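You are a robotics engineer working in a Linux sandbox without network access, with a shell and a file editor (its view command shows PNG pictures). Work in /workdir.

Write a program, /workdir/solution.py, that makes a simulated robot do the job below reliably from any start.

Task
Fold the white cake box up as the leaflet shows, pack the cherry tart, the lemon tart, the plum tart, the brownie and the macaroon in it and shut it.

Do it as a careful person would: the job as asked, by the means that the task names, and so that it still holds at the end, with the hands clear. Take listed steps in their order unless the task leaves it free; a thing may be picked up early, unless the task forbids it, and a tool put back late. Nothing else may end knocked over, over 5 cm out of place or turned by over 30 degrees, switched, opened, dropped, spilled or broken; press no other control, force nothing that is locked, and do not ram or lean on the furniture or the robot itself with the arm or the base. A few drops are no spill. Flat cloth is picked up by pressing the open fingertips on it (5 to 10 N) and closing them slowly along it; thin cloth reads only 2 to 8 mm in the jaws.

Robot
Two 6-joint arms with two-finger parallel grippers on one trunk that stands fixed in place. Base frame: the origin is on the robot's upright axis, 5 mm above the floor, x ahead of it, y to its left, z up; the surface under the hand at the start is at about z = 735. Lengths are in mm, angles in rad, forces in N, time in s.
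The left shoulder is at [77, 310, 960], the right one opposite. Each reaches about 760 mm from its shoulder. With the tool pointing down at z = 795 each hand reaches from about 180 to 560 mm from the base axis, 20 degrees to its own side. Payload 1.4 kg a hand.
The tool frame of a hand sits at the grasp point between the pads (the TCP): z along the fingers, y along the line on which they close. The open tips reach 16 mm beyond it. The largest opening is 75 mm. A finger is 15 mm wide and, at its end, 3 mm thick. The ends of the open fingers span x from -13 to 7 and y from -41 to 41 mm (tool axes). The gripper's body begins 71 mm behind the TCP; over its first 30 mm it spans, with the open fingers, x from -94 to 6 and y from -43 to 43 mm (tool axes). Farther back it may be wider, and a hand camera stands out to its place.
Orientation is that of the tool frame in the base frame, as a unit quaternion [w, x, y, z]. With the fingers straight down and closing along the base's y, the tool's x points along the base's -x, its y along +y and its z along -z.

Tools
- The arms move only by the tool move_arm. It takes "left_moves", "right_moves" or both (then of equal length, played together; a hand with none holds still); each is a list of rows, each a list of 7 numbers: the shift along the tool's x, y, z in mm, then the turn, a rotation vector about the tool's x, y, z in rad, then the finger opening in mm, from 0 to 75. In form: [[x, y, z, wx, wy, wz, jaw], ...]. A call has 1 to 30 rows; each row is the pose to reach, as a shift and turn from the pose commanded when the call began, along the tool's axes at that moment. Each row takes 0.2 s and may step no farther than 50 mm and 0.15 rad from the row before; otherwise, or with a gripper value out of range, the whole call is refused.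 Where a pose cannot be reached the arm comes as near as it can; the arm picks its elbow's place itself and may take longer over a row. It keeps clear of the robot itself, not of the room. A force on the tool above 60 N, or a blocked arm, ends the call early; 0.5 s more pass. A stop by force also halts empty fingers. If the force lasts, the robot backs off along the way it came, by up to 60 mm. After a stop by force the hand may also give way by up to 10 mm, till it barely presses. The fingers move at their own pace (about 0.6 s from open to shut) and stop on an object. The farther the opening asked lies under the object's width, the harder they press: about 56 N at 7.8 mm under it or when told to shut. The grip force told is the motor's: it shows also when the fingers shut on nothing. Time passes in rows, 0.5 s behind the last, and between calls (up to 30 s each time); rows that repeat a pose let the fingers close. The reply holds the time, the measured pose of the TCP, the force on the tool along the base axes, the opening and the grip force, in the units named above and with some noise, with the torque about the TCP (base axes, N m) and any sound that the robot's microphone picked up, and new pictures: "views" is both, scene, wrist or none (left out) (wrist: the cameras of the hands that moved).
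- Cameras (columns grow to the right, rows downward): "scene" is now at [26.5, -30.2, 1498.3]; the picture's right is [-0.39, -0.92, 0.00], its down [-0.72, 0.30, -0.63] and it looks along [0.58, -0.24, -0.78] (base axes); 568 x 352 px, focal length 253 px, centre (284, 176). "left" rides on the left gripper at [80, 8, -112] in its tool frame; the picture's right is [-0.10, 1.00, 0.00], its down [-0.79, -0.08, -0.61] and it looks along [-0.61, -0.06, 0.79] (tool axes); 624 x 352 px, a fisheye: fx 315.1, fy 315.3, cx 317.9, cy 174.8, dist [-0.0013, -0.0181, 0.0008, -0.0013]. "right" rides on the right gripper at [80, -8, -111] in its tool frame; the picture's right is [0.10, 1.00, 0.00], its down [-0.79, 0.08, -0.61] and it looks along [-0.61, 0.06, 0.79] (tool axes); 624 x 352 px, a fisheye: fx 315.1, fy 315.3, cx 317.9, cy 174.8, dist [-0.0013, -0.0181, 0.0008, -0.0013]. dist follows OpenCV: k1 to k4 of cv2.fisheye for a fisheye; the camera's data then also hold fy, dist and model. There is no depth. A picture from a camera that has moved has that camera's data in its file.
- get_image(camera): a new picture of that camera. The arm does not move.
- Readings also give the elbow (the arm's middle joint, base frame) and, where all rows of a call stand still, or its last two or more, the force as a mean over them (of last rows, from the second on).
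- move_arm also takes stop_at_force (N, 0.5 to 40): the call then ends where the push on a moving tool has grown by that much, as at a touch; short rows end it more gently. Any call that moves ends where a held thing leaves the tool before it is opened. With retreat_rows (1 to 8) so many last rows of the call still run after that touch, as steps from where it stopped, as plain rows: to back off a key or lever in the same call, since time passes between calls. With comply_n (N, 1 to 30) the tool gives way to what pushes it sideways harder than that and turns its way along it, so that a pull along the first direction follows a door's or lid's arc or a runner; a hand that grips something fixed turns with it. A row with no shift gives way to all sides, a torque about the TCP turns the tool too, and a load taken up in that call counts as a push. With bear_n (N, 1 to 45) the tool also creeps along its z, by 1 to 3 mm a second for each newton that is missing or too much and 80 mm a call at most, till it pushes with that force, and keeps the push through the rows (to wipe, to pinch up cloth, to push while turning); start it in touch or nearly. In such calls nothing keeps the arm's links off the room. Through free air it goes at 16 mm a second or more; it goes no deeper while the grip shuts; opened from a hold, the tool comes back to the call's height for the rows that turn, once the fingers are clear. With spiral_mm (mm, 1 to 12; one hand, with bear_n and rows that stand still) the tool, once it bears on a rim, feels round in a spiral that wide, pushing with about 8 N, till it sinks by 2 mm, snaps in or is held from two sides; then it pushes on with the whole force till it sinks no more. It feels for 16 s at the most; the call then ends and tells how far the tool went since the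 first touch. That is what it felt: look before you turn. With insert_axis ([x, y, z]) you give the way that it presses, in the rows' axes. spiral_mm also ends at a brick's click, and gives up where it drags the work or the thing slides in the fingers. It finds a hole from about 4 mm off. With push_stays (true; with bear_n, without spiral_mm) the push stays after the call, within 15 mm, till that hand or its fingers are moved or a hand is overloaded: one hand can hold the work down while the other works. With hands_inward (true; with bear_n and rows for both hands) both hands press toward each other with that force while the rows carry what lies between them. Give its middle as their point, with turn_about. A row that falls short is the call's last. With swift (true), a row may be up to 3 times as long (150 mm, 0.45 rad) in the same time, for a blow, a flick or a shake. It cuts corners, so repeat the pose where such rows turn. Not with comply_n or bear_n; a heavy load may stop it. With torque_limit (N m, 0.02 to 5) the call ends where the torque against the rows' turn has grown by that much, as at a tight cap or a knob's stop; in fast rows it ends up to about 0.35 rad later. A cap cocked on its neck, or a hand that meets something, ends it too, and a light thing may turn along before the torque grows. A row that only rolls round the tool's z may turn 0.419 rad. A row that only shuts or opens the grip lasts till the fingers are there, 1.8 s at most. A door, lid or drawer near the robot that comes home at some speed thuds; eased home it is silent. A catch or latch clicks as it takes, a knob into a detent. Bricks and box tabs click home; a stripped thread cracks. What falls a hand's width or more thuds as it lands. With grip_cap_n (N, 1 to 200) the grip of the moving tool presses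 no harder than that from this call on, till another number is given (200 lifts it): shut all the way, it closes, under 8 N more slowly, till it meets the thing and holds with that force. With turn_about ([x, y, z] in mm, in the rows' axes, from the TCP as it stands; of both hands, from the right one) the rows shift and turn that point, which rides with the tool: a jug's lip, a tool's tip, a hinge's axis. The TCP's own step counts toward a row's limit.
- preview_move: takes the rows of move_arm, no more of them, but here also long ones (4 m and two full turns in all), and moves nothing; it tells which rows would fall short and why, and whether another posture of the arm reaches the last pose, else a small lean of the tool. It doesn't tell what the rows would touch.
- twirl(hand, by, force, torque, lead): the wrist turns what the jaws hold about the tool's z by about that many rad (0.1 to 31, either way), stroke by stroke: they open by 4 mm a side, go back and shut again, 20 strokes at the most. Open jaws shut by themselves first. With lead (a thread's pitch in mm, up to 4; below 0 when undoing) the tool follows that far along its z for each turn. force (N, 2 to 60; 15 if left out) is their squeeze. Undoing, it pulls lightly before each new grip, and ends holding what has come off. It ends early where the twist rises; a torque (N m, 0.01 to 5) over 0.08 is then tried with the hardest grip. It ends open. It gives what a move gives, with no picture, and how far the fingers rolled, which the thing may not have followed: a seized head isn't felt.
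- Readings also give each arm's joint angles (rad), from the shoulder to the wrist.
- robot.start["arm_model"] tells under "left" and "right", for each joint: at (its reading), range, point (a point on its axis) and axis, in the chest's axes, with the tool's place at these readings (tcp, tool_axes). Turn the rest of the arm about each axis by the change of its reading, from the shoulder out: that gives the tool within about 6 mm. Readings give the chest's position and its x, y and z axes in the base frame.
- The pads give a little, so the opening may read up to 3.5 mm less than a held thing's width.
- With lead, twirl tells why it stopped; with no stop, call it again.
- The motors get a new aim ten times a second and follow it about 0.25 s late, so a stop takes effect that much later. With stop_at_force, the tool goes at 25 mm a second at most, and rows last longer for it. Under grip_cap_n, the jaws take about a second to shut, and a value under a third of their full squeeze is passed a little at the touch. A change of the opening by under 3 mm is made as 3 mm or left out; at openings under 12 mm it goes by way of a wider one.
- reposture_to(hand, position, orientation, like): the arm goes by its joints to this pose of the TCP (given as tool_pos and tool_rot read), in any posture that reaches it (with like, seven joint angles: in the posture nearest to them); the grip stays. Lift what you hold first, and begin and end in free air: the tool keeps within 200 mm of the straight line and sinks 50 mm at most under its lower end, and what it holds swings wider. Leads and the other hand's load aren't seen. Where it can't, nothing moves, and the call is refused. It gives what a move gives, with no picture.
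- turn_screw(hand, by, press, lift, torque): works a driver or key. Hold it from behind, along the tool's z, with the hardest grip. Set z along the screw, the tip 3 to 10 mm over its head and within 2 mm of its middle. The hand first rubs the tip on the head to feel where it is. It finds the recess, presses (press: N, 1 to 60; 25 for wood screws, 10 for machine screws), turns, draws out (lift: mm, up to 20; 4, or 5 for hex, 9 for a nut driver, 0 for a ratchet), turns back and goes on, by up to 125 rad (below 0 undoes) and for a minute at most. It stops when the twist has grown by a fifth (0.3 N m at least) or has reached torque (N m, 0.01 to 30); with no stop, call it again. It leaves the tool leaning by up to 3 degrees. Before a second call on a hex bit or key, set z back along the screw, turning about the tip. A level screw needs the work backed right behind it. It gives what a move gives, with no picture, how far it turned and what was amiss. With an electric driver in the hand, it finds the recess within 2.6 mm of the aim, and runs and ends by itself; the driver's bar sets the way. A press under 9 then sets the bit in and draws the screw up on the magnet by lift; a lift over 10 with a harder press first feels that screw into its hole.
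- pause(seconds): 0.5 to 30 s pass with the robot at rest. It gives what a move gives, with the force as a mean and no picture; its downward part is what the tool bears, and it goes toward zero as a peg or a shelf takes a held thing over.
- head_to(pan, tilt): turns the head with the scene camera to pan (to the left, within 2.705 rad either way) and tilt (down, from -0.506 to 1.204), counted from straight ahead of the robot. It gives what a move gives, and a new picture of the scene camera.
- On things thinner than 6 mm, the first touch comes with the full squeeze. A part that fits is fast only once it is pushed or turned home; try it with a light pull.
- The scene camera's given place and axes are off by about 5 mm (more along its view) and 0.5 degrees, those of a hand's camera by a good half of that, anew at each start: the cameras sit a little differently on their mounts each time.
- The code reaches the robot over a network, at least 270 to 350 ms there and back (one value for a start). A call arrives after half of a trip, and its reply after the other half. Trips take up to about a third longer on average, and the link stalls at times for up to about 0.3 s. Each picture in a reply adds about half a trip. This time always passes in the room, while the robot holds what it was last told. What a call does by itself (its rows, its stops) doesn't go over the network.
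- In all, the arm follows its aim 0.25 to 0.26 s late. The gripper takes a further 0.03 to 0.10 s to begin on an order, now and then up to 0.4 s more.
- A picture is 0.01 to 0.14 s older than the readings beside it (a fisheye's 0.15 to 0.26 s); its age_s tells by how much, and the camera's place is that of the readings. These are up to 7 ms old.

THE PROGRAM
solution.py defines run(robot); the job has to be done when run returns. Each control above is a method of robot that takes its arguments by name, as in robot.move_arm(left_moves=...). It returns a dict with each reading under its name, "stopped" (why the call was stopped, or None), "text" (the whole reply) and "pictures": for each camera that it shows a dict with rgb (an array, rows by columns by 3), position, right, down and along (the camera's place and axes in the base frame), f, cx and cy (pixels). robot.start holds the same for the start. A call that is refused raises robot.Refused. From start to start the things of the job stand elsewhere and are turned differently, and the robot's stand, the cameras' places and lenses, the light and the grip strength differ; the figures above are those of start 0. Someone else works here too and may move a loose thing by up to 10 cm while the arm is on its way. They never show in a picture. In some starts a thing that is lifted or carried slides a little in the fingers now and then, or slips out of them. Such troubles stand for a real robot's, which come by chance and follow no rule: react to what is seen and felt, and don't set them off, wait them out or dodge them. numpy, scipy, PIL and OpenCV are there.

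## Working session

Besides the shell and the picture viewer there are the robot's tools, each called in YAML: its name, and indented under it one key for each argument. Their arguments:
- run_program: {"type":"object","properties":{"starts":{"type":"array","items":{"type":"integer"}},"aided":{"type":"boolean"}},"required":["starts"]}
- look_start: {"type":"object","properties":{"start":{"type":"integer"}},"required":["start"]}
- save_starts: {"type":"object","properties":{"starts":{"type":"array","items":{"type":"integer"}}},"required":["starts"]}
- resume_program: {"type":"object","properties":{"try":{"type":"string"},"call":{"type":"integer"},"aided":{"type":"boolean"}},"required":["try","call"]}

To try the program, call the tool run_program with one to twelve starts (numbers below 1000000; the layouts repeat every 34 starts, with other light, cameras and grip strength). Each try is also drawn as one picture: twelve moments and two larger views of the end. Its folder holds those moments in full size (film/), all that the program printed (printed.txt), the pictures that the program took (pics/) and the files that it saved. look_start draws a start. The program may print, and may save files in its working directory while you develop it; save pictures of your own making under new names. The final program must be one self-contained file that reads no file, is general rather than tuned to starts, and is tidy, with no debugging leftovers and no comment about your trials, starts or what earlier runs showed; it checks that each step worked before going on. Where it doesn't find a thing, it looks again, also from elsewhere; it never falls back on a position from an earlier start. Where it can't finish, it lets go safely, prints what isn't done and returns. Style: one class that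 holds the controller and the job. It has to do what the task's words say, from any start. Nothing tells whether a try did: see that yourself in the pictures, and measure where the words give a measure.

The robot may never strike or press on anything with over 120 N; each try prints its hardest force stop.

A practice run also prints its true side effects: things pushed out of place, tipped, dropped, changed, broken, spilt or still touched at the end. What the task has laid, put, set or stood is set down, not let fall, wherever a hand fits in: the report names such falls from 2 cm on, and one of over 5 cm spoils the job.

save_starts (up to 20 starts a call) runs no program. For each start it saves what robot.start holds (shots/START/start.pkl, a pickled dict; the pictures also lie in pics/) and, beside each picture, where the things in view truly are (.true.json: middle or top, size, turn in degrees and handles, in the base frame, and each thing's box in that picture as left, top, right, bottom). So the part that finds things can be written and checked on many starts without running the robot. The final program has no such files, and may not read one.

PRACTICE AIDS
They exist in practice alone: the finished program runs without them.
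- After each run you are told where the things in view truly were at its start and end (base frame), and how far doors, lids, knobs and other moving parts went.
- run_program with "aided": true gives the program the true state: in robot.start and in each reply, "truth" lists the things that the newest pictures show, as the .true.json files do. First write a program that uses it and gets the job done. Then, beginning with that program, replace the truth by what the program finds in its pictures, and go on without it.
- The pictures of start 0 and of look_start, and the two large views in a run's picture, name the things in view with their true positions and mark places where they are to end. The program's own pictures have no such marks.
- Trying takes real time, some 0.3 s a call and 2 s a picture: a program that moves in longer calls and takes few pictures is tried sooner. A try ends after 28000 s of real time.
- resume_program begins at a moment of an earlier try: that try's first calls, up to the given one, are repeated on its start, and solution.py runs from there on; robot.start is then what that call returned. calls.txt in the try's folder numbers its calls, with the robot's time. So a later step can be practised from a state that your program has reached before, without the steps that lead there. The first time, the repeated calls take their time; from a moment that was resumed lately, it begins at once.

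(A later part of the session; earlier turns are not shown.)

View /tmp/a.png

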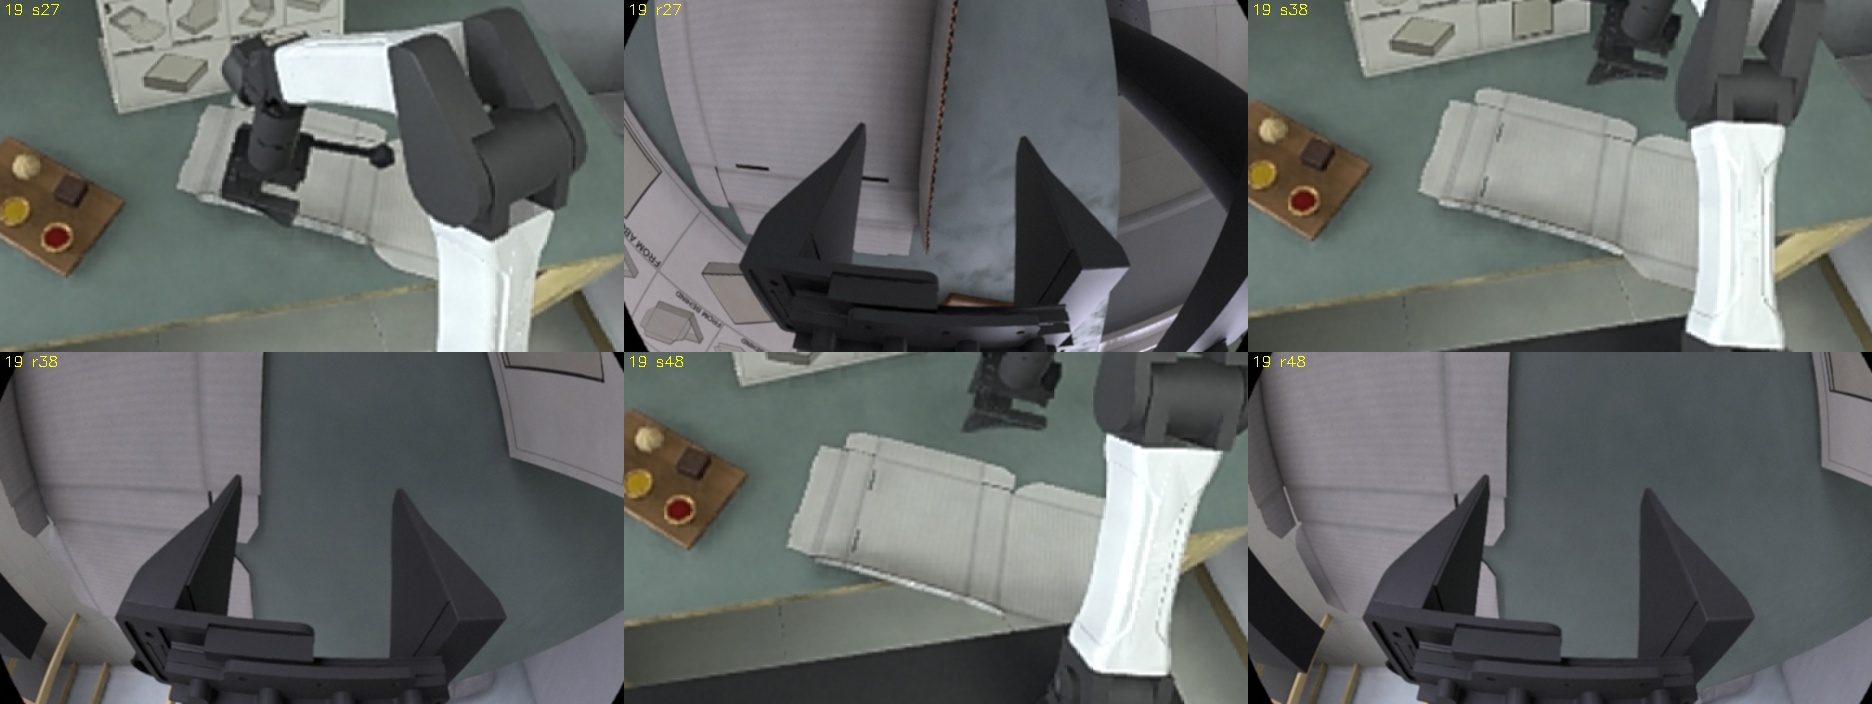

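```bash
cd /workdir; cat dev/p1_arm.py
```

```text
class CakeBoxPacker:
    def __init__(self, robot):
        self.robot = robot
        self.reading = dict(robot.start)
        self.chest = np.array([0, 0, robot.start['chest position'][2]])
        self.mount = {hand: np.zeros(3) for hand in HANDS}
        self.x = np.zeros(35 + len(NAMES))
        offsets = [.015, .025, .025, .035, .035, .05]
        self.P = np.diag(np.r_[[300, 300, 12, .001, .001, 2], offsets, SLACK_SD, offsets, SLACK_SD,
                               [5, 5, 7, .009, .009, .009], [.01] * (len(NAMES) - 1)] ** 2)
        self.x[[*PLACE, 2]] = *WORKPLACE, 740.
        self.aim, self.goal = {}, {}
        for hand in HANDS:
            self.aim[hand], self.goal[hand] = self.joints(hand), Way(self.tool(hand), 75.)
        self.rims = self.rim_points()
        self.skin = self.skin_points()
        self.hulls = [ConvexHull(part).equations for part in [FINGER] + BODY]
        self.scenery = {}
        self.table = self.free = np.full(GRID.shape[:2], 100, np.float32)
        self.calibrated, self.adrift = set(), set()
        self.board = np.zeros(GRID.shape[:2], bool)
        self.white, self.loose, self.packed = {}, {}, {}
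        self.clicks = self.failures = 0

    # ------------------------------------------------------------------ kinematics

    def forward(self, hand, q):
        """The tool's pose at these joint angles, the Jacobian, and a point on each joint's axis."""
        R, t = np.eye(3), self.chest
        points, axes = np.empty((6, 3)), np.empty((6, 3))
        for i in range(6):
            points[i], axes[i] = R @ AXIS_POINTS[i] + t, R @ AXES[i]
            R = R @ rotation(AXES[i] * q[i])
            t = points[i] - R @ AXIS_POINTS[i]
        mirror = MIRROR[hand]
        tool = mirror @ pose(R, t) @ TOOL @ mirror
        points, axes = apply(mirror, points), apply(mirror, axes) * mirror[1, 1]
        return tool, np.vstack([np.cross(axes, tool[:3, 3] - points).T, axes.T]), points

    def solve(self, hand, target, leeway=0.):
        """The joint readings that truly put the tool at the target; None if there are none."""
        M = MIRROR[hand] @ nudged(target, -self.x[SLACK[hand]]) @ MIRROR[hand] @ inverse(TOOL)
        wrist = apply(M, AXIS_POINTS[5]) - self.chest - AXIS_POINTS[0]
        swing = np.arctan2(wrist[1], wrist[0])
        R = rotation(-swing * UP) @ M[:3, :3]
        pitch, bend, roll = np.arctan2(R[0, 1], R[2, 1]), np.arccos(np.clip(R[1, 1], -1, 1)), np.arctan2(R[1, 0], -R[1, 2])
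        pitch = (pitch + np.pi / 2) % (2 * np.pi) - np.pi / 2
        out, up = np.hypot(*wrist[:2]) - 20 - 74 * np.sin(pitch), wrist[2] - 74 * np.cos(pitch)
        upper, fore, kink = 264., np.hypot(60, 245), np.arctan2(60, 245)
        cosine = (out ** 2 + up ** 2 - upper ** 2 - fore ** 2) / (2 * upper * fore)
        if abs(cosine) > 1:
            return None
        elbow = np.arccos(cosine)
        shoulder = np.arctan2(out, up) - np.arctan2(fore * np.sin(elbow), upper + fore * cosine)
        q = np.array([swing, shoulder, elbow + kink, pitch - shoulder - elbow - kink, bend, roll]) - self.x[OFFSETS[hand]]
        return q if np.all((q > SPAN[0] - leeway) & (q < SPAN[1] + leeway)) else None

    def joints(self, hand):
        return np.delete(self.reading[hand + '_joint angles'], 2)

    def read_tool(self, hand):
        return pose(self.forward(hand, self.joints(hand))[0][:3, :3], self.reading[hand + '_tool_pos'])

    def tool(self, hand, x=None):
        """Where the tool truly is, as far as the filter knows."""
        x = self.x if x is None else x
        q = self.joints(hand)
        bent = gap(self.forward(hand, q)[0], self.forward(hand, q + x[OFFSETS[hand]])[0])
        return nudged(nudged(self.read_tool(hand), bent), x[SLACK[hand]])

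    # ------------------------------------------------------------------ motion

    def call(self, name, **arguments):
        before = {hand: self.read_tool(hand) for hand in HANDS}
        reply = getattr(self.robot, name)(**arguments)
        self.reading.update(reply)
        self.clicks += sum(line.count('click') for line in reply['text'].splitlines() if line.startswith('heard'))
        for hand in HANDS:
            moved = gap(before[hand], self.read_tool(hand))
            keep = np.exp(-np.linalg.norm(moved[:3]) / 200 - np.linalg.norm(moved[3:]))
            part = SLACK[hand]
            self.x[part] *= keep
            self.P[part] *= keep
            self.P[:, part] *= keep
            self.P[part, part] += np.diag((1 - keep ** 2) * SLACK_SD ** 2)
        return reply

    def rows(self, hand, ways, speed):
        """Waypoints cut into steps of one row each."""
        rows, here = [], self.goal[hand]
        for way in ways:
            way = way._replace(jaw=here.jaw if way.jaw is None else way.jaw)
            twist, stride = gap(here.pose, way.pose), .2 * (way.speed or speed)
            count = int(np.ceil(max(np.linalg.norm(twist[:3]) / min(stride, 40), np.abs(way.push - here.push)[:3].max() / 8,
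                                    np.linalg.norm(twist[3:]) / min(.12, stride / 120), 1)))
            rows += [Way(nudged(here.pose, twist * share), way.jaw, here.push + (way.push - here.push) * share)
                     for share in np.arange(1, count + 1) / count]
            here = way
        return rows

    def give(self, hand, q, push):
        """How far the soft joints give under a push."""
        return push @ self.forward(hand, q)[1] / STIFFNESS if push.any() else np.zeros(6)

    def sprung(self, hand, q, push):
        """The command under which the joints rest at q and exert the push, or as much of it as they may."""
        give = self.give(hand, q, push)
        return q + give * MOST_GIVE / max(MOST_GIVE, *np.abs(give))

    def aims(self, hand, rows):
        """The joint angles to command for the rows, each joint led by its friction."""
        aims, at, lead = [], self.joints(hand), 0.
        for row in rows:
            q = self.solve(hand, row.pose, leeway=.1)
            if q is None:
                raise Trouble(f'the {hand} arm cannot reach a pose')
            want = np.clip((q - at) / .003, -1, 1)
            lead = np.where(np.abs(want) > .1, want, .6 * lead)
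            at = np.clip(at, q + (lead - 1) * JOINT_LAG, q + (lead + 1) * JOINT_LAG)
            aims.append(self.sprung(hand, q, row.push) + lead * JOINT_LAG)
        return np.clip(aims, SPAN[0] + .004, SPAN[1] - .004)

    def move(self, speed=200., hold=0, views=None, grip=None, slips=4, **ways):
        """Takes one or both hands through their waypoints, and holds the last for some rows.

        The robot stops when the card slides out of a grip; the move is then taken up again, so many times at most.
        """
        rows = {hand: self.rows(hand, way, speed) for hand, way in ways.items()}
        count = max(map(len, rows.values())) + hold
        rows = {hand: own + own[-1:] * (count - len(own)) for hand, own in rows.items()}
        aims = {hand: np.vstack([self.aim[hand], self.aims(hand, own)]) for hand, own in rows.items()}
        poses = {hand: [self.forward(hand, q)[0] for q in own] for hand, own in aims.items()}
        places = [0.]
        for k in range(count):
            size = np.max([np.linalg.norm(gap(own[k], own[k + 1]).reshape(2, 3), axis=1) / [48, .144] for own in poses.values()])
            places += list(np.linspace(k, k + 1, int(size) + 2)[1:])
        for first in range(1, len(places), 30):
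            part = places[first:first + 30]
            arguments = {'views': views} if views and part[-1] == count else {}
            if grip:
                arguments['grip_cap_n'] = grip
            sent = {hand: np.transpose([np.interp(part, range(count + 1), own) for own in aims[hand].T]) for hand in rows}
            for hand in rows:
                back = inverse(self.forward(hand, self.aim[hand])[0])
                moves = [back @ self.forward(hand, q)[0] for q in sent[hand]]
                arguments[hand + '_moves'] = [[*map(float, M[:3, 3]), *map(float, rotvec(M[:3, :3])),
                                               float(rows[hand][int(np.ceil(place)) - 1].jaw)] for M, place in zip(moves, part)]
            reply = self.call('move_arm', **arguments)
            for hand in rows:
                self.aim[hand], self.goal[hand] = sent[hand][-1], rows[hand][int(np.ceil(part[-1])) - 1]
            if reply['stopped'] or 'out of reach' in reply['text']:
                rest = {hand: [way] for hand, way in self.goal.items() if way.push.any()}
                for hand in HANDS if reply['stopped'] else rows:
                    self.aim[hand], self.goal[hand] = self.joints(hand), Way(self.tool(hand), self.goal[hand].jaw)
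                    self.adrift.add(hand)
                slip = re.search(r'row (\d+).*left the tool', reply['stopped'] or '')
                if not (slip and slips):
                    raise Trouble(f"a move ended early ({reply['stopped'] or 'out of reach'})")
                done = min(int(part[int(slip[1]) - 1]), count - 1)
                return self.move(speed, 0, views, grip, slips - 1, **rest | {hand: own[done:] for hand, own in rows.items()})
        return reply

    # ------------------------------------------------------------------ keeping clear

    @staticmethod
    def skin_points():
        """Points all over the flat blank, for each panel."""
        skin = {}
        for name, (_, _, _, outline) in PANELS.items():
            low, high = np.min(outline, 0) + .5, np.max(outline, 0) - .5
            grid = np.stack(np.meshgrid(*(np.linspace(a, b, int((b - a) / 11) + 2) for a, b in zip(low, high))), -1)
            grid = grid.reshape(-1, 2)[inside(outline, grid.reshape(-1, 2))]
            skin[name] = np.c_[grid, np.full(len(grid), CARD / 2)]
        return skin

    def box_points(self, x=None):
        box = self.box(x)
        return np.vstack([apply(box @ M, self.skin[name]) for name, M in self.panel_poses(x).items()])

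    def arm_points(self, hand, way=None):
        """Points all over a hand and points along its arm's links: as they are now, or at a waypoint."""
        q = self.joints(hand) if way is None else self.solve(hand, way.pose, leeway=.1)
        tool, _, joints = self.forward(hand, q + self.x[OFFSETS[hand]])
        finger = FILLED[0] + [0, (way or self.goal[hand]).jaw / 2, 0]
        return (apply(tool, np.vstack([finger, finger * [1, -1, 1], *FILLED[1:]])),
                np.linspace(joints[1:4], joints[2:5], 6).reshape(-1, 3))

    def off_trunk(self, hand, way):
        """How far from the trunk the hand is commanded at a waypoint."""
        q = self.solve(hand, way.pose, leeway=.1)
        if q is None:
            return -1000.
        x, y, z = (apply(self.forward(hand, self.sprung(hand, q, way.push))[0], np.vstack(self.hand_parts(way.jaw))) - self.chest).T
        return np.max([x - 178, np.minimum(z + 50, x - 110), np.abs(y) - 470], 0).min()

    def clearance(self, hand, way, points, other=None):
        """How far a hand and its arm stay from the points, the trunk and the other arm (at a waypoint, if given)."""
        to_trunk = self.off_trunk(hand, way)
        if to_trunk < -100:
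            return to_trunk
        other_parts, other_links = self.arm_points(OTHER[hand], other)
        local = apply(inverse(way.pose), np.vstack([points, other_parts]))
        local = local[np.abs(local - [0, 0, -87]).max(1) < 170]
        finger = np.c_[local[:, 0], np.abs(local[:, 1]) - way.jaw / 2, local[:, 2]]
        room = [(own @ hull[:, :3].T + hull[:, 3]).max(1).min(initial=60)
                for own, hull in zip([finger] + [local] * len(BODY), self.hulls)]
        parts, links = self.arm_points(hand, way)
        high = points[points[:, 2] > links[:, 2].min() - 110]
        room += [cdist(links, high).min(initial=110) - 50, cdist(links, other_links).min() - 100,
                 cdist(links, other_parts).min() - 55, cdist(parts, other_links).min() - 55]
        return min(to_trunk, *room)

    def ease(self, hand, way):
        """How far a waypoint lies inside the arm's reach, roughly in mm."""
        q = self.solve(hand, way.pose)
        if q is None:
            return -1000.
        both = np.array([q, self.sprung(hand, q, way.push)])
        to_stretch = 516 * (1 - np.cos((both[:, 2].min() - .24) / 2))
        to_stops = np.minimum(both - SPAN[0], SPAN[1] - both) - [.03, .03, .03, .03, .08, .03]
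        return min(1.5 * (to_stretch - 2), 300 * to_stops.min(), 23 + 130 * (MOST_GIVE - np.abs(self.give(hand, q, way.push)).max()))

    def room(self, hand, ways, points, other=None):
        """The least ease and clearance along waypoints, and table under the fingertips where they press down.

        The other hand is taken to be parked, or at the waypoint given.
        """
        least = 1000.
        for way in ways:
            least = min(least, self.ease(hand, way))
            if way.push[2] < -10:
                tips = apply(way.pose, TIP + np.outer([-.5, .5], [0, way.jaw, 0]))
                least = min(least, sample(self.table, cells(tips)[None]).min())
            if least < 0:
                return least
        for way in ways:
            least = min(least, self.clearance(hand, way, points, other or PARKED[OTHER[hand]]))
            if least < 0:
                break
        return least

    def roomiest(self, options, room):
        """The first option with ample room (a later one after failures), else the one with the most: its room and itself."""
        best, ample = (-1000., None), 0
        for option in options:
            own = room(option)
            if own > min(best[0], AMPLE):
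                best = (own, option)
            ample += own > AMPLE
            if ample > self.failures:
                break
        return best

    def obstacles(self, box=True):
        points = np.vstack([np.zeros((0, 3)), *self.scenery.values(), *([self.box_points(), self.contents()] if box else [])])
        return points[points[:, 2] > self.x[2] + 6]

    def lifted(self, hand, M, height):
        """The pose raised, and drawn in towards the shoulder as far as its reach needs."""
        inward = unit((SHOULDER[hand] - M[:3, 3]) * [1, 1, 0])
        for shift in (0, 1, -1, 2, -2, 3, 4, 6):
            raised = pose(p=height * (UP + shift * inward / 8)) @ M
            if not height or self.ease(hand, Way(raised)) > 0:
                return raised
        return None

    def route(self, hand, target, jaw):
        """Waypoints up, across and down to the target that keep as clear of everything as can be."""
        here, points, routes = self.goal[hand], self.obstacles(), []
        for level in self.x[2] + np.array([45, 90, 140, 200, 260, 320]):
            ends = [self.lifted(hand, M, max(0., level - M[2, 3])) for M in (here.pose, target)]
            a, b = (None if M is None else self.solve(hand, M, leeway=.1) for M in ends)
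            if a is None or b is None:
                continue
            across = [Way(nudged(self.forward(hand, q + self.x[OFFSETS[hand]])[0], self.x[SLACK[hand]]), jaw)
                      for q in np.linspace(a, b, int(np.abs(b - a).max() / .08) + 2)]
            lowest = min(apply(way.pose, np.vstack(self.hand_parts(jaw)))[:, 2].min() for way in across) - self.x[2]
            room = min(lowest, *(self.clearance(hand, way, points) for way in across))
            routes.append((room, [Way(ends[0], here.jaw), *across[1:], Way(target, jaw, speed=120)]))
            if room > 18:
                break
        room, ways = max(routes, key=lambda route: route[0], default=(-1, None))
        if room < 0:
            raise Trouble(f'there is no clear way for the {hand} hand')
        return ways

    def travel(self, hand, target, jaw=None, **options):
        jaw = self.goal[hand].jaw if jaw is None else jaw
        return self.move(**{hand: self.route(hand, target, jaw)}, **options)

    def park(self, *hands):
        """Takes hands out of the way. After a stop, which shifts an arm's command, that is set anew."""
        for hand in hands:
            if np.abs(gap(self.goal[hand].pose, PARKED[hand].pose)).max() > .01:
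                self.travel(hand, PARKED[hand].pose, 75., grip=200)
            if hand in self.adrift:
                tool = self.forward(hand, self.aim[hand])[0]
                self.call('reposture_to', hand=hand, position=tool[:3, 3].tolist(), like=np.insert(self.aim[hand], 2, 0).tolist(),
                          orientation=np.roll(Rotation.from_matrix(tool[:3, :3]).as_quat(), 1).tolist())
                self.adrift.remove(hand)

    @staticmethod
    def downward(hand, point, roll=0., lean=0.):
        """Axes of a hand over a point: its camera turned by roll from the shoulder's side, its fingers leaning away."""
        out = unit((point - SHOULDER[hand]) * [1, 1, 0])
        across = np.cross(UP, out)
        return about(across, -lean) @ about(UP, roll) @ np.array([-out, across, -UP]).T

    def vantage(self, hand, point, distance, rolls=(0, 40, -40, 80, -80)):
        """A clear pose from which the hand's camera sees the point, just above the fingertips."""
        points = self.obstacles()
        for lean in (0, 15, -15, 30, 45, 58):
            for roll in rolls:
                R = self.downward(hand, point, roll, lean)
                M = pose(R, point - R @ ([80, 0, -112] + distance * unit([-.52, 0, 1])))
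                if self.room(hand, [Way(M, 75.)], points) > 12:
                    return M
        raise Trouble(f'the {hand} camera cannot be brought to look at a place')
```

```bash
cd /workdir; python3 dev/tips.py 120_19 right sideL 29 38 sideL; cat dev/tips.py | head -50
```

```text
29 hover [[-32, 63], [45, 63]] 0 goal [[-32, 61], [46, 61]] 0 F [-1.  2.  1.] w 74.6 g 0.1 {'sideL': 0}
30 prise [[-31, -9], [45, -17]] -6 goal [[-28, 3], [49, -5]] -5 F [-0.  3. 32.] w 74.1 g 0.0 {'sideL': 0}
31 level_on [[-32, -8], [44, -16]] -6 goal [[-28, 3], [49, -5]] -5 F [-1.  2. 29.] w 74.1 g 0.1 {'sideL': 0}
32 level_on [[-32, -10], [44, -17]] -5 goal [[-28, 3], [49, -4]] -5 F [-1.  1. 31.] w 74.1 g 0.1 {'sideL': 0}
33 level_on [[-33, -10], [43, -17]] -5 goal [[-28, 3], [49, -3]] -4 F [ 0.  1. 30.] w 74.2 g 0.1 {'sideL': 0}
34 level_on [[-34, -11], [42, -17]] -4 goal [[-28, 3], [49, -2]] -3 F [ 0.  2. 31.] w 74.2 g 0.1 {'sideL': 0}
35 level_on [[-34, -12], [42, -17]] -4 goal [[-28, 3], [49, -1]] -3 F [-1. -1. 30.] w 74.2 g 0.0 {'sideL': 0}
36 level_on [[-37, -12], [40, -17]] -4 goal [[-28, 3], [49, 0]] -2 F [-3.  9. 30.] w 74.6 g 0.2 {'sideL': 0}
37 prise [[-98, -10], [-32, -11]] 0 goal [[-20, 6], [29, 19]] 15 F [-0.  4. 35.] w 63.7 g 17.0 {'sideL': 5}
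38 unbend [[41, 69], [118, 68]] 0 goal [[41, 68], [119, 68]] 0 F [-1.  7. -0.] w 74.7 g 0.0 {'sideL': 1}
"""tips.py RUN hand crease from to: fingertips (out, up, along) from a crease after each call"""
import sys; sys.path.insert(0,'/workdir/dev')
from ov import *
run,h,cr,a,b=sys.argv[1:6]; L=load(runs(run.replace('_','_start'))[0])
for n in range(int(a),int(b)+1):
    s,r,e=at(L,n)
    if h+'_moves' not in e['args'] and not r.get('truth'): continue
    F=S.inverse(s.crease(cr)); T=F@s.tool(h); G=F@s.goal[h].pose; w=r[h+'_gripper_width']; j=w/2+1.2; g=s.goal[h].jaw/2+1.2
    f=lambda T,j: sorted(S.apply(T,S.TIP+[[0,j,0],[0,-j,0]])[:,1:].round().astype(int).tolist())
    tl=lambda T: round(np.degrees(np.arctan2(T[1,2],-T[2,2])))
    print(n,e['tag'].split('/')[-1],f(T,j),tl(T),'goal',f(G,g),tl(G),'F',(F[:3,:3]@r[h+'_ft_force']).round(),'w',w,'g',r[h+'_grasp_force'],{k:round(s.truth[k]['now']) for k in sys.argv[6:] if s.tt.get(k)==n} or '')
```

```bash
cd /workdir; for r in runs/11[0-9]_* runs/120_*; do awk -v r=${r#runs/} '/ level /{lv=$0} / lift /{b=$0; f=1; next} f&&/ see /{print r, b, "|", $0; f=0}' $r/notes.txt; done | sed -e 's/ bend / /; s/ plan [0-9]* lift//; s/ see [0-9.]*//' | awk '{print}' | cut -c1-120 | grep moved | head -60; for r in runs/11[0-9]_* runs/120_*; do grep -c ' lift ' $r/notes.txt; done | paste -sd+ | bc
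```

```text
113_start31 215   lift 52.9 0.1 | 217   wingL=1 moved [5.2 0.4 0.7]  ERR box[ 7.8 14.9 -9.8] 2.2 t0
113_start31 224   lift 60.3 27.5 | 226   wingL=4 moved [6.3 0.1 0.4]  ERR box[ 8.1 15.  -9.7] 2.6 t0
113_start31 234   lift 61.9 16.9 | 236   wingL=36 moved [ 4.6  1.  -0.5]  ERR box[ 7.7 16.1 -9.7] 2.1 t0
113_start31 244   lift 63.5 18.5 | 246   flap=12 moved [ 0.6 -5.7  0.1]  ERR box[ 8.6 13.5 -9.8] 2.1 t0
117_start31 204   lift 65.8 16.7 | 206   wingR=8 moved [-3.1 -2.  -0.4]  ERR box[ 11.7  11.3 -10.1] 2.2 t0
117_start31 221   lift 54.9 17.1 | 223   wingL=2 moved [5.4 0.9 0.3]  ERR box[ 10.6  13.4 -10.1] 2.3 t0
118_start29 166   lift 64.5 18.2 | 168   wingR=1 moved [-3.6  0.1 -0.3]  ERR box[-4.5 -8.2 -1.8] -1.0 t0
118_start29 176   lift 62.9 24.8 | 178   wingR=1 moved [-4.   0.7 -0.2]  ERR box[-4.4 -7.5 -1.9] -1.2 t0
118_start29 186   lift 64.9 16.9 | 188   wingR=1 moved [-4.5  0.7 -0.2]  ERR box[-4.  -7.8 -2. ] -1.4 t0
118_start29 219   lift 64.6 22.3 | 221   wingL=28 moved [-10.    6.7  -1.6]  ERR box[-3.  -8.  -2.2] -1.0 t0
119_start29 174   wingR 41 0.0 | 175   wingR=4 moved [-4.8  0.9 -0.1]  ERR box[-4.1 -7.7 -1.9] -1.1 t0
119_start29 182   wingR 61 16.9 | 183   wingR=13 moved [-5.2  0.6 -0.3]  ERR box[-4.3 -8.1 -1.9] -0.4 t0
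119_start29 197   wingL 40 0.1 | 198   wingL=3 moved [ 3.  -1.1 -0.1]  ERR box[-2.5 -8.5 -2. ] -0.7 t0
119_start29 219   flap 63 17.1 | 220   flap=13 moved [-0.3 -4.5  0.1]  ERR box[-4.3 -7.4 -2.5] -0.6 t0
120_start19  37   sideL 64 17.0 |  38   sideL=1 moved [-68.4  19.3   0.4]  ERR box[-6.5 -8.9  3.8] -1.4 t0
120_start19  47   sideL 61 28.2 |  48   sideL=1 moved [-71.3  20.7   0.3]  ERR box[-6.9 -8.8  3.4] -1.0 t0
120_start19  57   sideL 66 16.9 |  69   sideR=49 sideL=50 moved [413.7  66.8  31.7]  ERR box[623.6 187.1 721. ] -114.2 t
120_start23 121   top 60 5.8 | 122   top=13 moved [0.3 3.3 0.1]  ERR box[12.6  6.2 -0.1] 0.2 t0
120_start23 213   flap 63 17.0 | 214   flap=13 moved [-0.6 -4.  -0. ]  ERR box[11.9  4.7 -1.3] 0.7 t0
120_start27  44   sideL 51 10.6 |  45   sideL=12 moved [-4.4 -2.2  1.4] 
120_start27 104   top 59 7.1 | 105   top=12 moved [-0.3  4.5  0. ] 
120_start29  19   sideR 63 17.1 |  20   sideR=9 moved [-3.1  0.6  0.2] 
120_start29  39   sideL 60 11.7 |  40   sideL=8 moved [ 3.5 -0.3 -0.3] 
120_start29  99   top 49 0.0 | 100   top=5 moved [-0.9  4.1  0.1] 
120_start29 148   wingR 40 0.1 | 149   wingR=0 moved [-4.  -0.1 -0.1] 
120_start29 156   wingR 39 0.1 | 157   wingR=9 moved [-3.4 -0.1  0.3]  ERR box[-3.8 -4.5 -1. ] -1.0 t0
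120_start29 195   flap 59 11.3 | 196   flap=14 moved [ 1.2 -5.  -0.1]  ERR box[-4.3 -4.8 -1.7] -0.9 t0
120_start30  90   top 53 7.7 |  91   top=10 moved [ 0.2 -3.4 -0.2]  ERR box[-7.9 -5.2  0.3] -1.0 t0
120_start31 119   top 53 5.5 | 120   top=9 moved [ 0.2  4.2 -0. ]  ERR box[10.6 11.1 -8.2] 1.5 t0
120_start31 180   wingL 38 0.0 | 181   wingL=1 moved [5.3 0.8 0.6]  ERR box[ 9.3 14.2 -8.5] 2.6 t0
120_start31 188   wingL 38 0.0 | 189   wingL=6 moved [6.7 0.5 0.4]  ERR box[10.  14.7 -8.5] 2.0 t0
120_start31 197   wingL 50 10.3 | 198   wingL=20 moved [ 3.5  0.8 -0.3]  ERR box[ 9.6 15.5 -8.4] 2.7 t0bash: bc: command not found
```

```bash
cd /workdir; cat dev/p5_plan.py dev/p8_job.py; cat dev/part.sh; cat dev/mk.sh
```

```text
    # ------------------------------------------------------------------ moving the box to where the arms reach

    @staticmethod
    def laid(places, points):
        """Points of the box frame, seen from above, for each place (x, y, yaw) of the box."""
        spots = (places[:, 0] + 1j * places[:, 1])[:, None] + np.exp(1j * places[:, 2:]) * (points[:, 0] + 1j * points[:, 1])
        return np.dstack([spots.real, spots.imag])

    def footing(self, places):
        """For places of the box: how far it keeps from other things, and how far its floor and all of it are on the table."""
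        points = apply(inverse(self.box()), self.box_points())[:, :2]
        hull = points[ConvexHull(points).vertices]
        outline = cells(self.laid(places, finer([*hull, hull[0]], 6)))
        floor = cells(self.laid(places, np.array(PANELS['floor'][3])))
        return sample(self.free, outline).min(1), sample(self.table, floor).min(1), sample(self.table, outline).min(1)

    def slide_path(self, target):
        """Places along the shortest clear way for the box to the target; None if there is none."""
        middle = apply(inverse(self.box()), self.box_points()).mean(0, keepdims=True)
        ends = np.array([self.x[PLACE], target])
        ends[:, :2] = self.laid(ends, middle)[:, 0]
        turn, paths = wrapped(target[2] - self.x[5]), []
        for by in [turn] + [turn - 2 * np.pi * np.sign(turn)] * int(abs(turn) > 2):
            ends[1, 2] = ends[0, 2] + by
            for dx, dy, share in product(range(-120, 121, 30), range(-120, 121, 30), (.5, .1, .9)):
                via = np.array([*ends[:, :2].mean(0) + [dx, dy], ends[0, 2] + by * share])
                paths.append(finer([ends[0], via, ends[1]], 6 + int(4 * abs(turn))))
        paths = np.array(sorted(paths, key=lambda path: np.linalg.norm(np.diff(path, axis=0) * [1, 1, 150], axis=1).sum()))
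        places = paths.reshape(-1, 3)
        places[:, :2] = self.laid(places, -middle)[:, 0]
        free, floor, _ = (part.reshape(len(paths), -1) for part in self.footing(places))
        clear = (free.min(1) > min(free[0, 0] - 1, 12)) & (floor.min(1) > min(floor[0, 0] - 1, -60))
        return places.reshape(paths.shape)[clear.argmax()] if clear.any() else None

    def pinching(self, grip, place, height=18, jaw=0):
        """The jaws upright round a wall of the box, if that lay at the place."""
        name, stance = grip
        x = self.x.copy()
        x[PLACE] = place
        return self.fingertip(self.box(x) @ inverse(self.box()) @ self.crease(name), stance,
                              (-3.4 if name == 'front' else 1, height), 0, jaw)

    def slide_grip(self, path):
        """The wall and stance by which the box gets farthest along a path, and that part of the path."""
        points, best = self.obstacles(box=False), (1, None)
        own = self.box_points()
        at_first = np.vstack([points, own[own[:, 2] > self.x[2] + 75], self.contents()])
        walls = [name for name in ('sideR', 'sideL', 'front') if self.angle(name) > 70]
        for stance, name in product(self.stances(('right', 'left'), (0, 35, -35), (0, 15, 28)), walls):
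            if self.room(stance.hand, [self.pinching((name, stance), path[0], z, 44) for z in (18, 70)], at_first) > 3:
                count = 0
                while count < len(path) and self.room(
                        stance.hand, [self.pinching((name, stance), path[count], z) for z in (18, 70)], points) > 3:
                    count += 1
                best = max(best, (count, (name, stance)), key=lambda item: item[0])
                if count == len(path):
                    break
        return best[1], path[:best[0]]

    def slide(self, target):
        """Takes the box by a standing wall and slides it to a place, with new grips as they are needed."""
        for _ in range(6):
            if np.linalg.norm(target[:2] - self.x[:2]) < 8 and abs(wrapped(target[2] - self.x[5])) < .05:
                return
            path = self.slide_path(target)
            grip, path = (None, None) if path is None else self.slide_grip(path)
            if grip is None:
                break
            hand, at = grip[1].hand, partial(self.pinching, grip)
            self.calibrate(hand)
            self.park(OTHER[hand])
            self.hover(hand, lambda: at(self.x[PLACE], 70, 44))
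            if np.linalg.norm(path[0, :2] - self.x[:2]) > 10:
                continue
            here, there = self.x[PLACE], path[-1]
            self.move(**{hand: [at(here, 70, 44), at(here, 18, 44), at(here)]}, speed=80, hold=5, grip=25)
            if self.reading[hand + '_gripper_width'] > 14:
                raise Trouble('the jaws did not close on the wall')
            self.move(**{hand: [at(place) for place in path[1:]]}, speed=70, hold=2)
            self.x[PLACE] = there
            self.see(self.move(**{hand: [at(there, 18, 44)] * 3 + [at(there, 70, 44)]}, speed=80, hold=2, grip=200, views='both'))
        raise Trouble('the box cannot be slid to where the arms reach it')

    def drag(self, step):
        """Draws the box under a fingertip to a place near by where the step has room."""
        shifts = np.array([shift for shift in product(range(-120, 121, 15), range(-120, 121, 15), [0]) if any(shift)])
        shifts = shifts[np.argsort(np.linalg.norm(shifts, axis=1) + np.linalg.norm(self.x[PLACE] + shifts - WORKPLACE, axis=1) / 2)]
        places = self.x[PLACE] + shifts
        free, floor, _ = self.footing(np.vstack([places + 10 * unit(shifts), self.x[PLACE]]))
        best, shift = 0, None
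        for i in np.flatnonzero((free > min(free[-1] - 1, 12))[:-1] & (floor[:-1] > 15)):
            merit = self.prospects(places[i], [step])
            if merit > best + .03:
                best, shift = merit, shifts[i] + 10 * unit(shifts[i])
            if best > 1.3:
                break
        if shift is None:
            raise Trouble('there is no place at which the arms reach the box')
        points = self.obstacles()

        def ways(option):
            hand, lean = option
            spot = apply(self.box(), [0, 60, CARD + .1 * lean])
            R, force = self.downward(hand, spot, lean=lean), -12 * UP

            def at(offset, push=0 * UP):
                return Way(pose(R, spot + offset - R @ TIP), 0., np.r_[push, np.cross(R @ TIP, push)])

            return [at(60 * UP), at(5 * UP), at(-UP)._replace(speed=30), at(0, force), at(0, force + 4 * unit(shift)),
                    at(shift, force + 4 * unit(shift)), at(shift, force), at(shift + 3 * UP), at(shift + 70 * UP)]

        room, option = self.roomiest(product(('right', 'left'), (20, 35, 45)), lambda each: self.room(each[0], ways(each), points))
        if room < 0:
            raise Trouble('the box is out of reach')
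        hand = option[0]
        self.calibrate(hand)
        self.hover(hand, lambda: ways(option)[0])
        reply = self.move(**{hand: ways(option)}, speed=60, hold=2, views='both')
        self.x[PLACE] += shift
        self.loosen(20, 8)
        self.see(reply)

    def prospects(self, place, steps):
        """For how many of the steps in a row there is room with the box at a place; the fraction tells how much."""
        saved, least, count = self.x, AMPLE, 0
        self.x = saved.copy()
        self.x[PLACE] = place
        for step in steps:
            room = step.plan()[0]
            if room < ENOUGH + 5:
                break
            least, count = min(least, room), count + 1
        self.x = saved
        return count and count + least / AMPLE / 2

    def best_place(self, steps):
        """A free place for the box at which the most steps can be done; None if the first can be done nowhere."""
        shifts = np.array(list(product(range(-75, 136, 15), range(-225, 126, 25), np.radians(range(-40, 41, 8)))))
        places = WORKPLACE + shifts
        free, floor, whole = self.footing(places)
        cost = ((shifts / [30, 60, .22]) ** 2).sum(1) + np.clip(20 - whole, 0, 60) / 12
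        places = places[[i for i in np.argsort(cost) if free[i] > 18 and floor[i] > 8]]
        best, few = (0, None), [*places[:24], *places[24:300:8], *places[300::25]]
        for count, place in enumerate([*few, *places[24:]]):
            if best[0] > len(steps) or best[0] and count >= len(few):
                break
            merit = self.prospects(place, steps)
            if merit > best[0] and self.slide_path(place) is not None:
                best = (merit, place)
        return best[1]

    def make_room(self, steps):
        """Moves the box if the first of the steps lacks room. Returns how the hands stand for that step."""
        room, choice = steps[0].plan()
        if room < ENOUGH:
            if self.slide_grip([self.x[PLACE]] * 2)[0] is None or self.failures == 2:
                self.drag(steps[0])
            elif (place := self.best_place(steps)) is not None:
                self.slide(place)
            room, choice = steps[0].plan()
        if room < 0:
            raise Trouble('the arms do not reach')
        return choice

    # ------------------------------------------------------------------ the job

    def steps(self):
        def flap(what, name):
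            return Step(what, [name], partial(self.flap_stance, name), partial(self.fold_flap, name))

        def ear(what, name):
            return Step(f'fold the {what} ear in', [PANELS[name][0], name], partial(self.ear_stances, name), partial(self.fold_ear, name))

        def side(what, pick):
            return Step(what, ['sideR', 'sideL'], partial(self.side_stance, pick), lambda choice: self.fold_flap(*choice))

        return [side('fold one side up', max), side('fold the other side up', min),
                ear('right back', 'bearR'), ear('left back', 'bearL'), ear('right front', 'fearR'), ear('left front', 'fearL'),
                flap('crease the top of the front wall', 'top'), flap('fold the front wall up', 'front'),
                Step('roll the inner wall over and lock its tabs', ['front', 'inner'], self.roll_stances, self.double_wall),
                flap('fold the right wing in', 'wingR'), flap('fold the left wing in', 'wingL'), flap('fold the flap in', 'flap'),
                Step('fold the back wall up', ['back'], self.raise_stances, self.raise_back),
                Step('bring the box to where it can be shut', [], self.shut_stances, lambda _: None),
                *(Step(f'pack the {kind}', [], partial(self.pack_stances, kind), partial(self.pack, kind)) for kind in PASTRIES),
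                Step('shut the lid', ['back', 'lid', 'flap'], self.shut_stances, self.shut)]

    def let_go(self):
        """Takes both hands off the work and parks them. Returns those that could not be parked."""
        hands = sorted(HANDS, key=lambda each: np.linalg.norm(self.goal[each].push[:3]))
        for hand in hands * 3:
            if hand in hands:
                with suppress(Trouble, self.robot.Refused):
                    self.lift_off(hand)
                    hands.remove(hand)
        return hands

    def look_again(self, creases):
        """Finds how the box is after a failure, from one hand after the other."""
        for hand in sorted(self.calibrated or ['right'], reverse=self.failures % 2):
            with suppress(Trouble):
                return self.see(self.travel(hand, self.vantage(hand, self.x[:3], 290), 75., hold=2, views='both'), *creases)
            self.park(hand)
        raise Trouble('the box is not seen as it should be')

    def attempt(self, steps):
        """Does the first of the steps, with further tries if it fails. Tells whether it is done."""
        for self.failures in range(4):
            try:
                if self.failures:
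                    self.look_again(steps[0].creases)
                steps[0].do(self.make_room(steps))
                return True
            except (Trouble, self.robot.Refused) as trouble:
                self.failed(steps[0], trouble)
        return False

    def failed(self, step, trouble):
        print(f'A try to {step.what} failed: {trouble}.')
        self.let_go()

    def work(self):
        try:
            self.survey()
        except (Trouble, self.robot.Refused) as trouble:
            print(f'Nothing is done: {trouble}.')
        else:
            steps = self.steps()
            while steps and self.attempt(steps):
                steps.pop(0)
            print(f'Not done: {", ".join(step.what for step in steps)}.' if steps else 'The box is folded, packed and shut.')
        for hand in self.let_go():
            print(f'The {hand} hand could not be parked.')
#!/bin/bash
# part.sh RUN_START CALL 'from step' 'to step'
cd /workdir; (cat dev/e_part.py; echo "FROM,TO='$3','$4'") > /tmp/e_part.py; dev/mk.sh /tmp/e_part.py runs/${1%_*}_start${1#*_} $2
#!/bin/bash
# mk.sh [expfile] [run folder, call number to resume after]
cd /workdir; cat dev/p[0-9]*_*.py dev/dbg.py > dev/lib.py; cat dev/lib.py ${1:-dev/exp.py} > solution.py
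if [ -n "$2" ]; then python3 - "$2" "$3" >> solution.py <<'P'
import sys,pickle,base64,zlib
L=pickle.load(open(sys.argv[1]+'/log.pkl','rb')); e=[e for _,_,e in L if e and e['n']==int(sys.argv[2])+1][0]
print('STATE=%r'%base64.b64encode(zlib.compress(pickle.dumps(e['pre']))))
P
fi
python3 -c "import solution"
```

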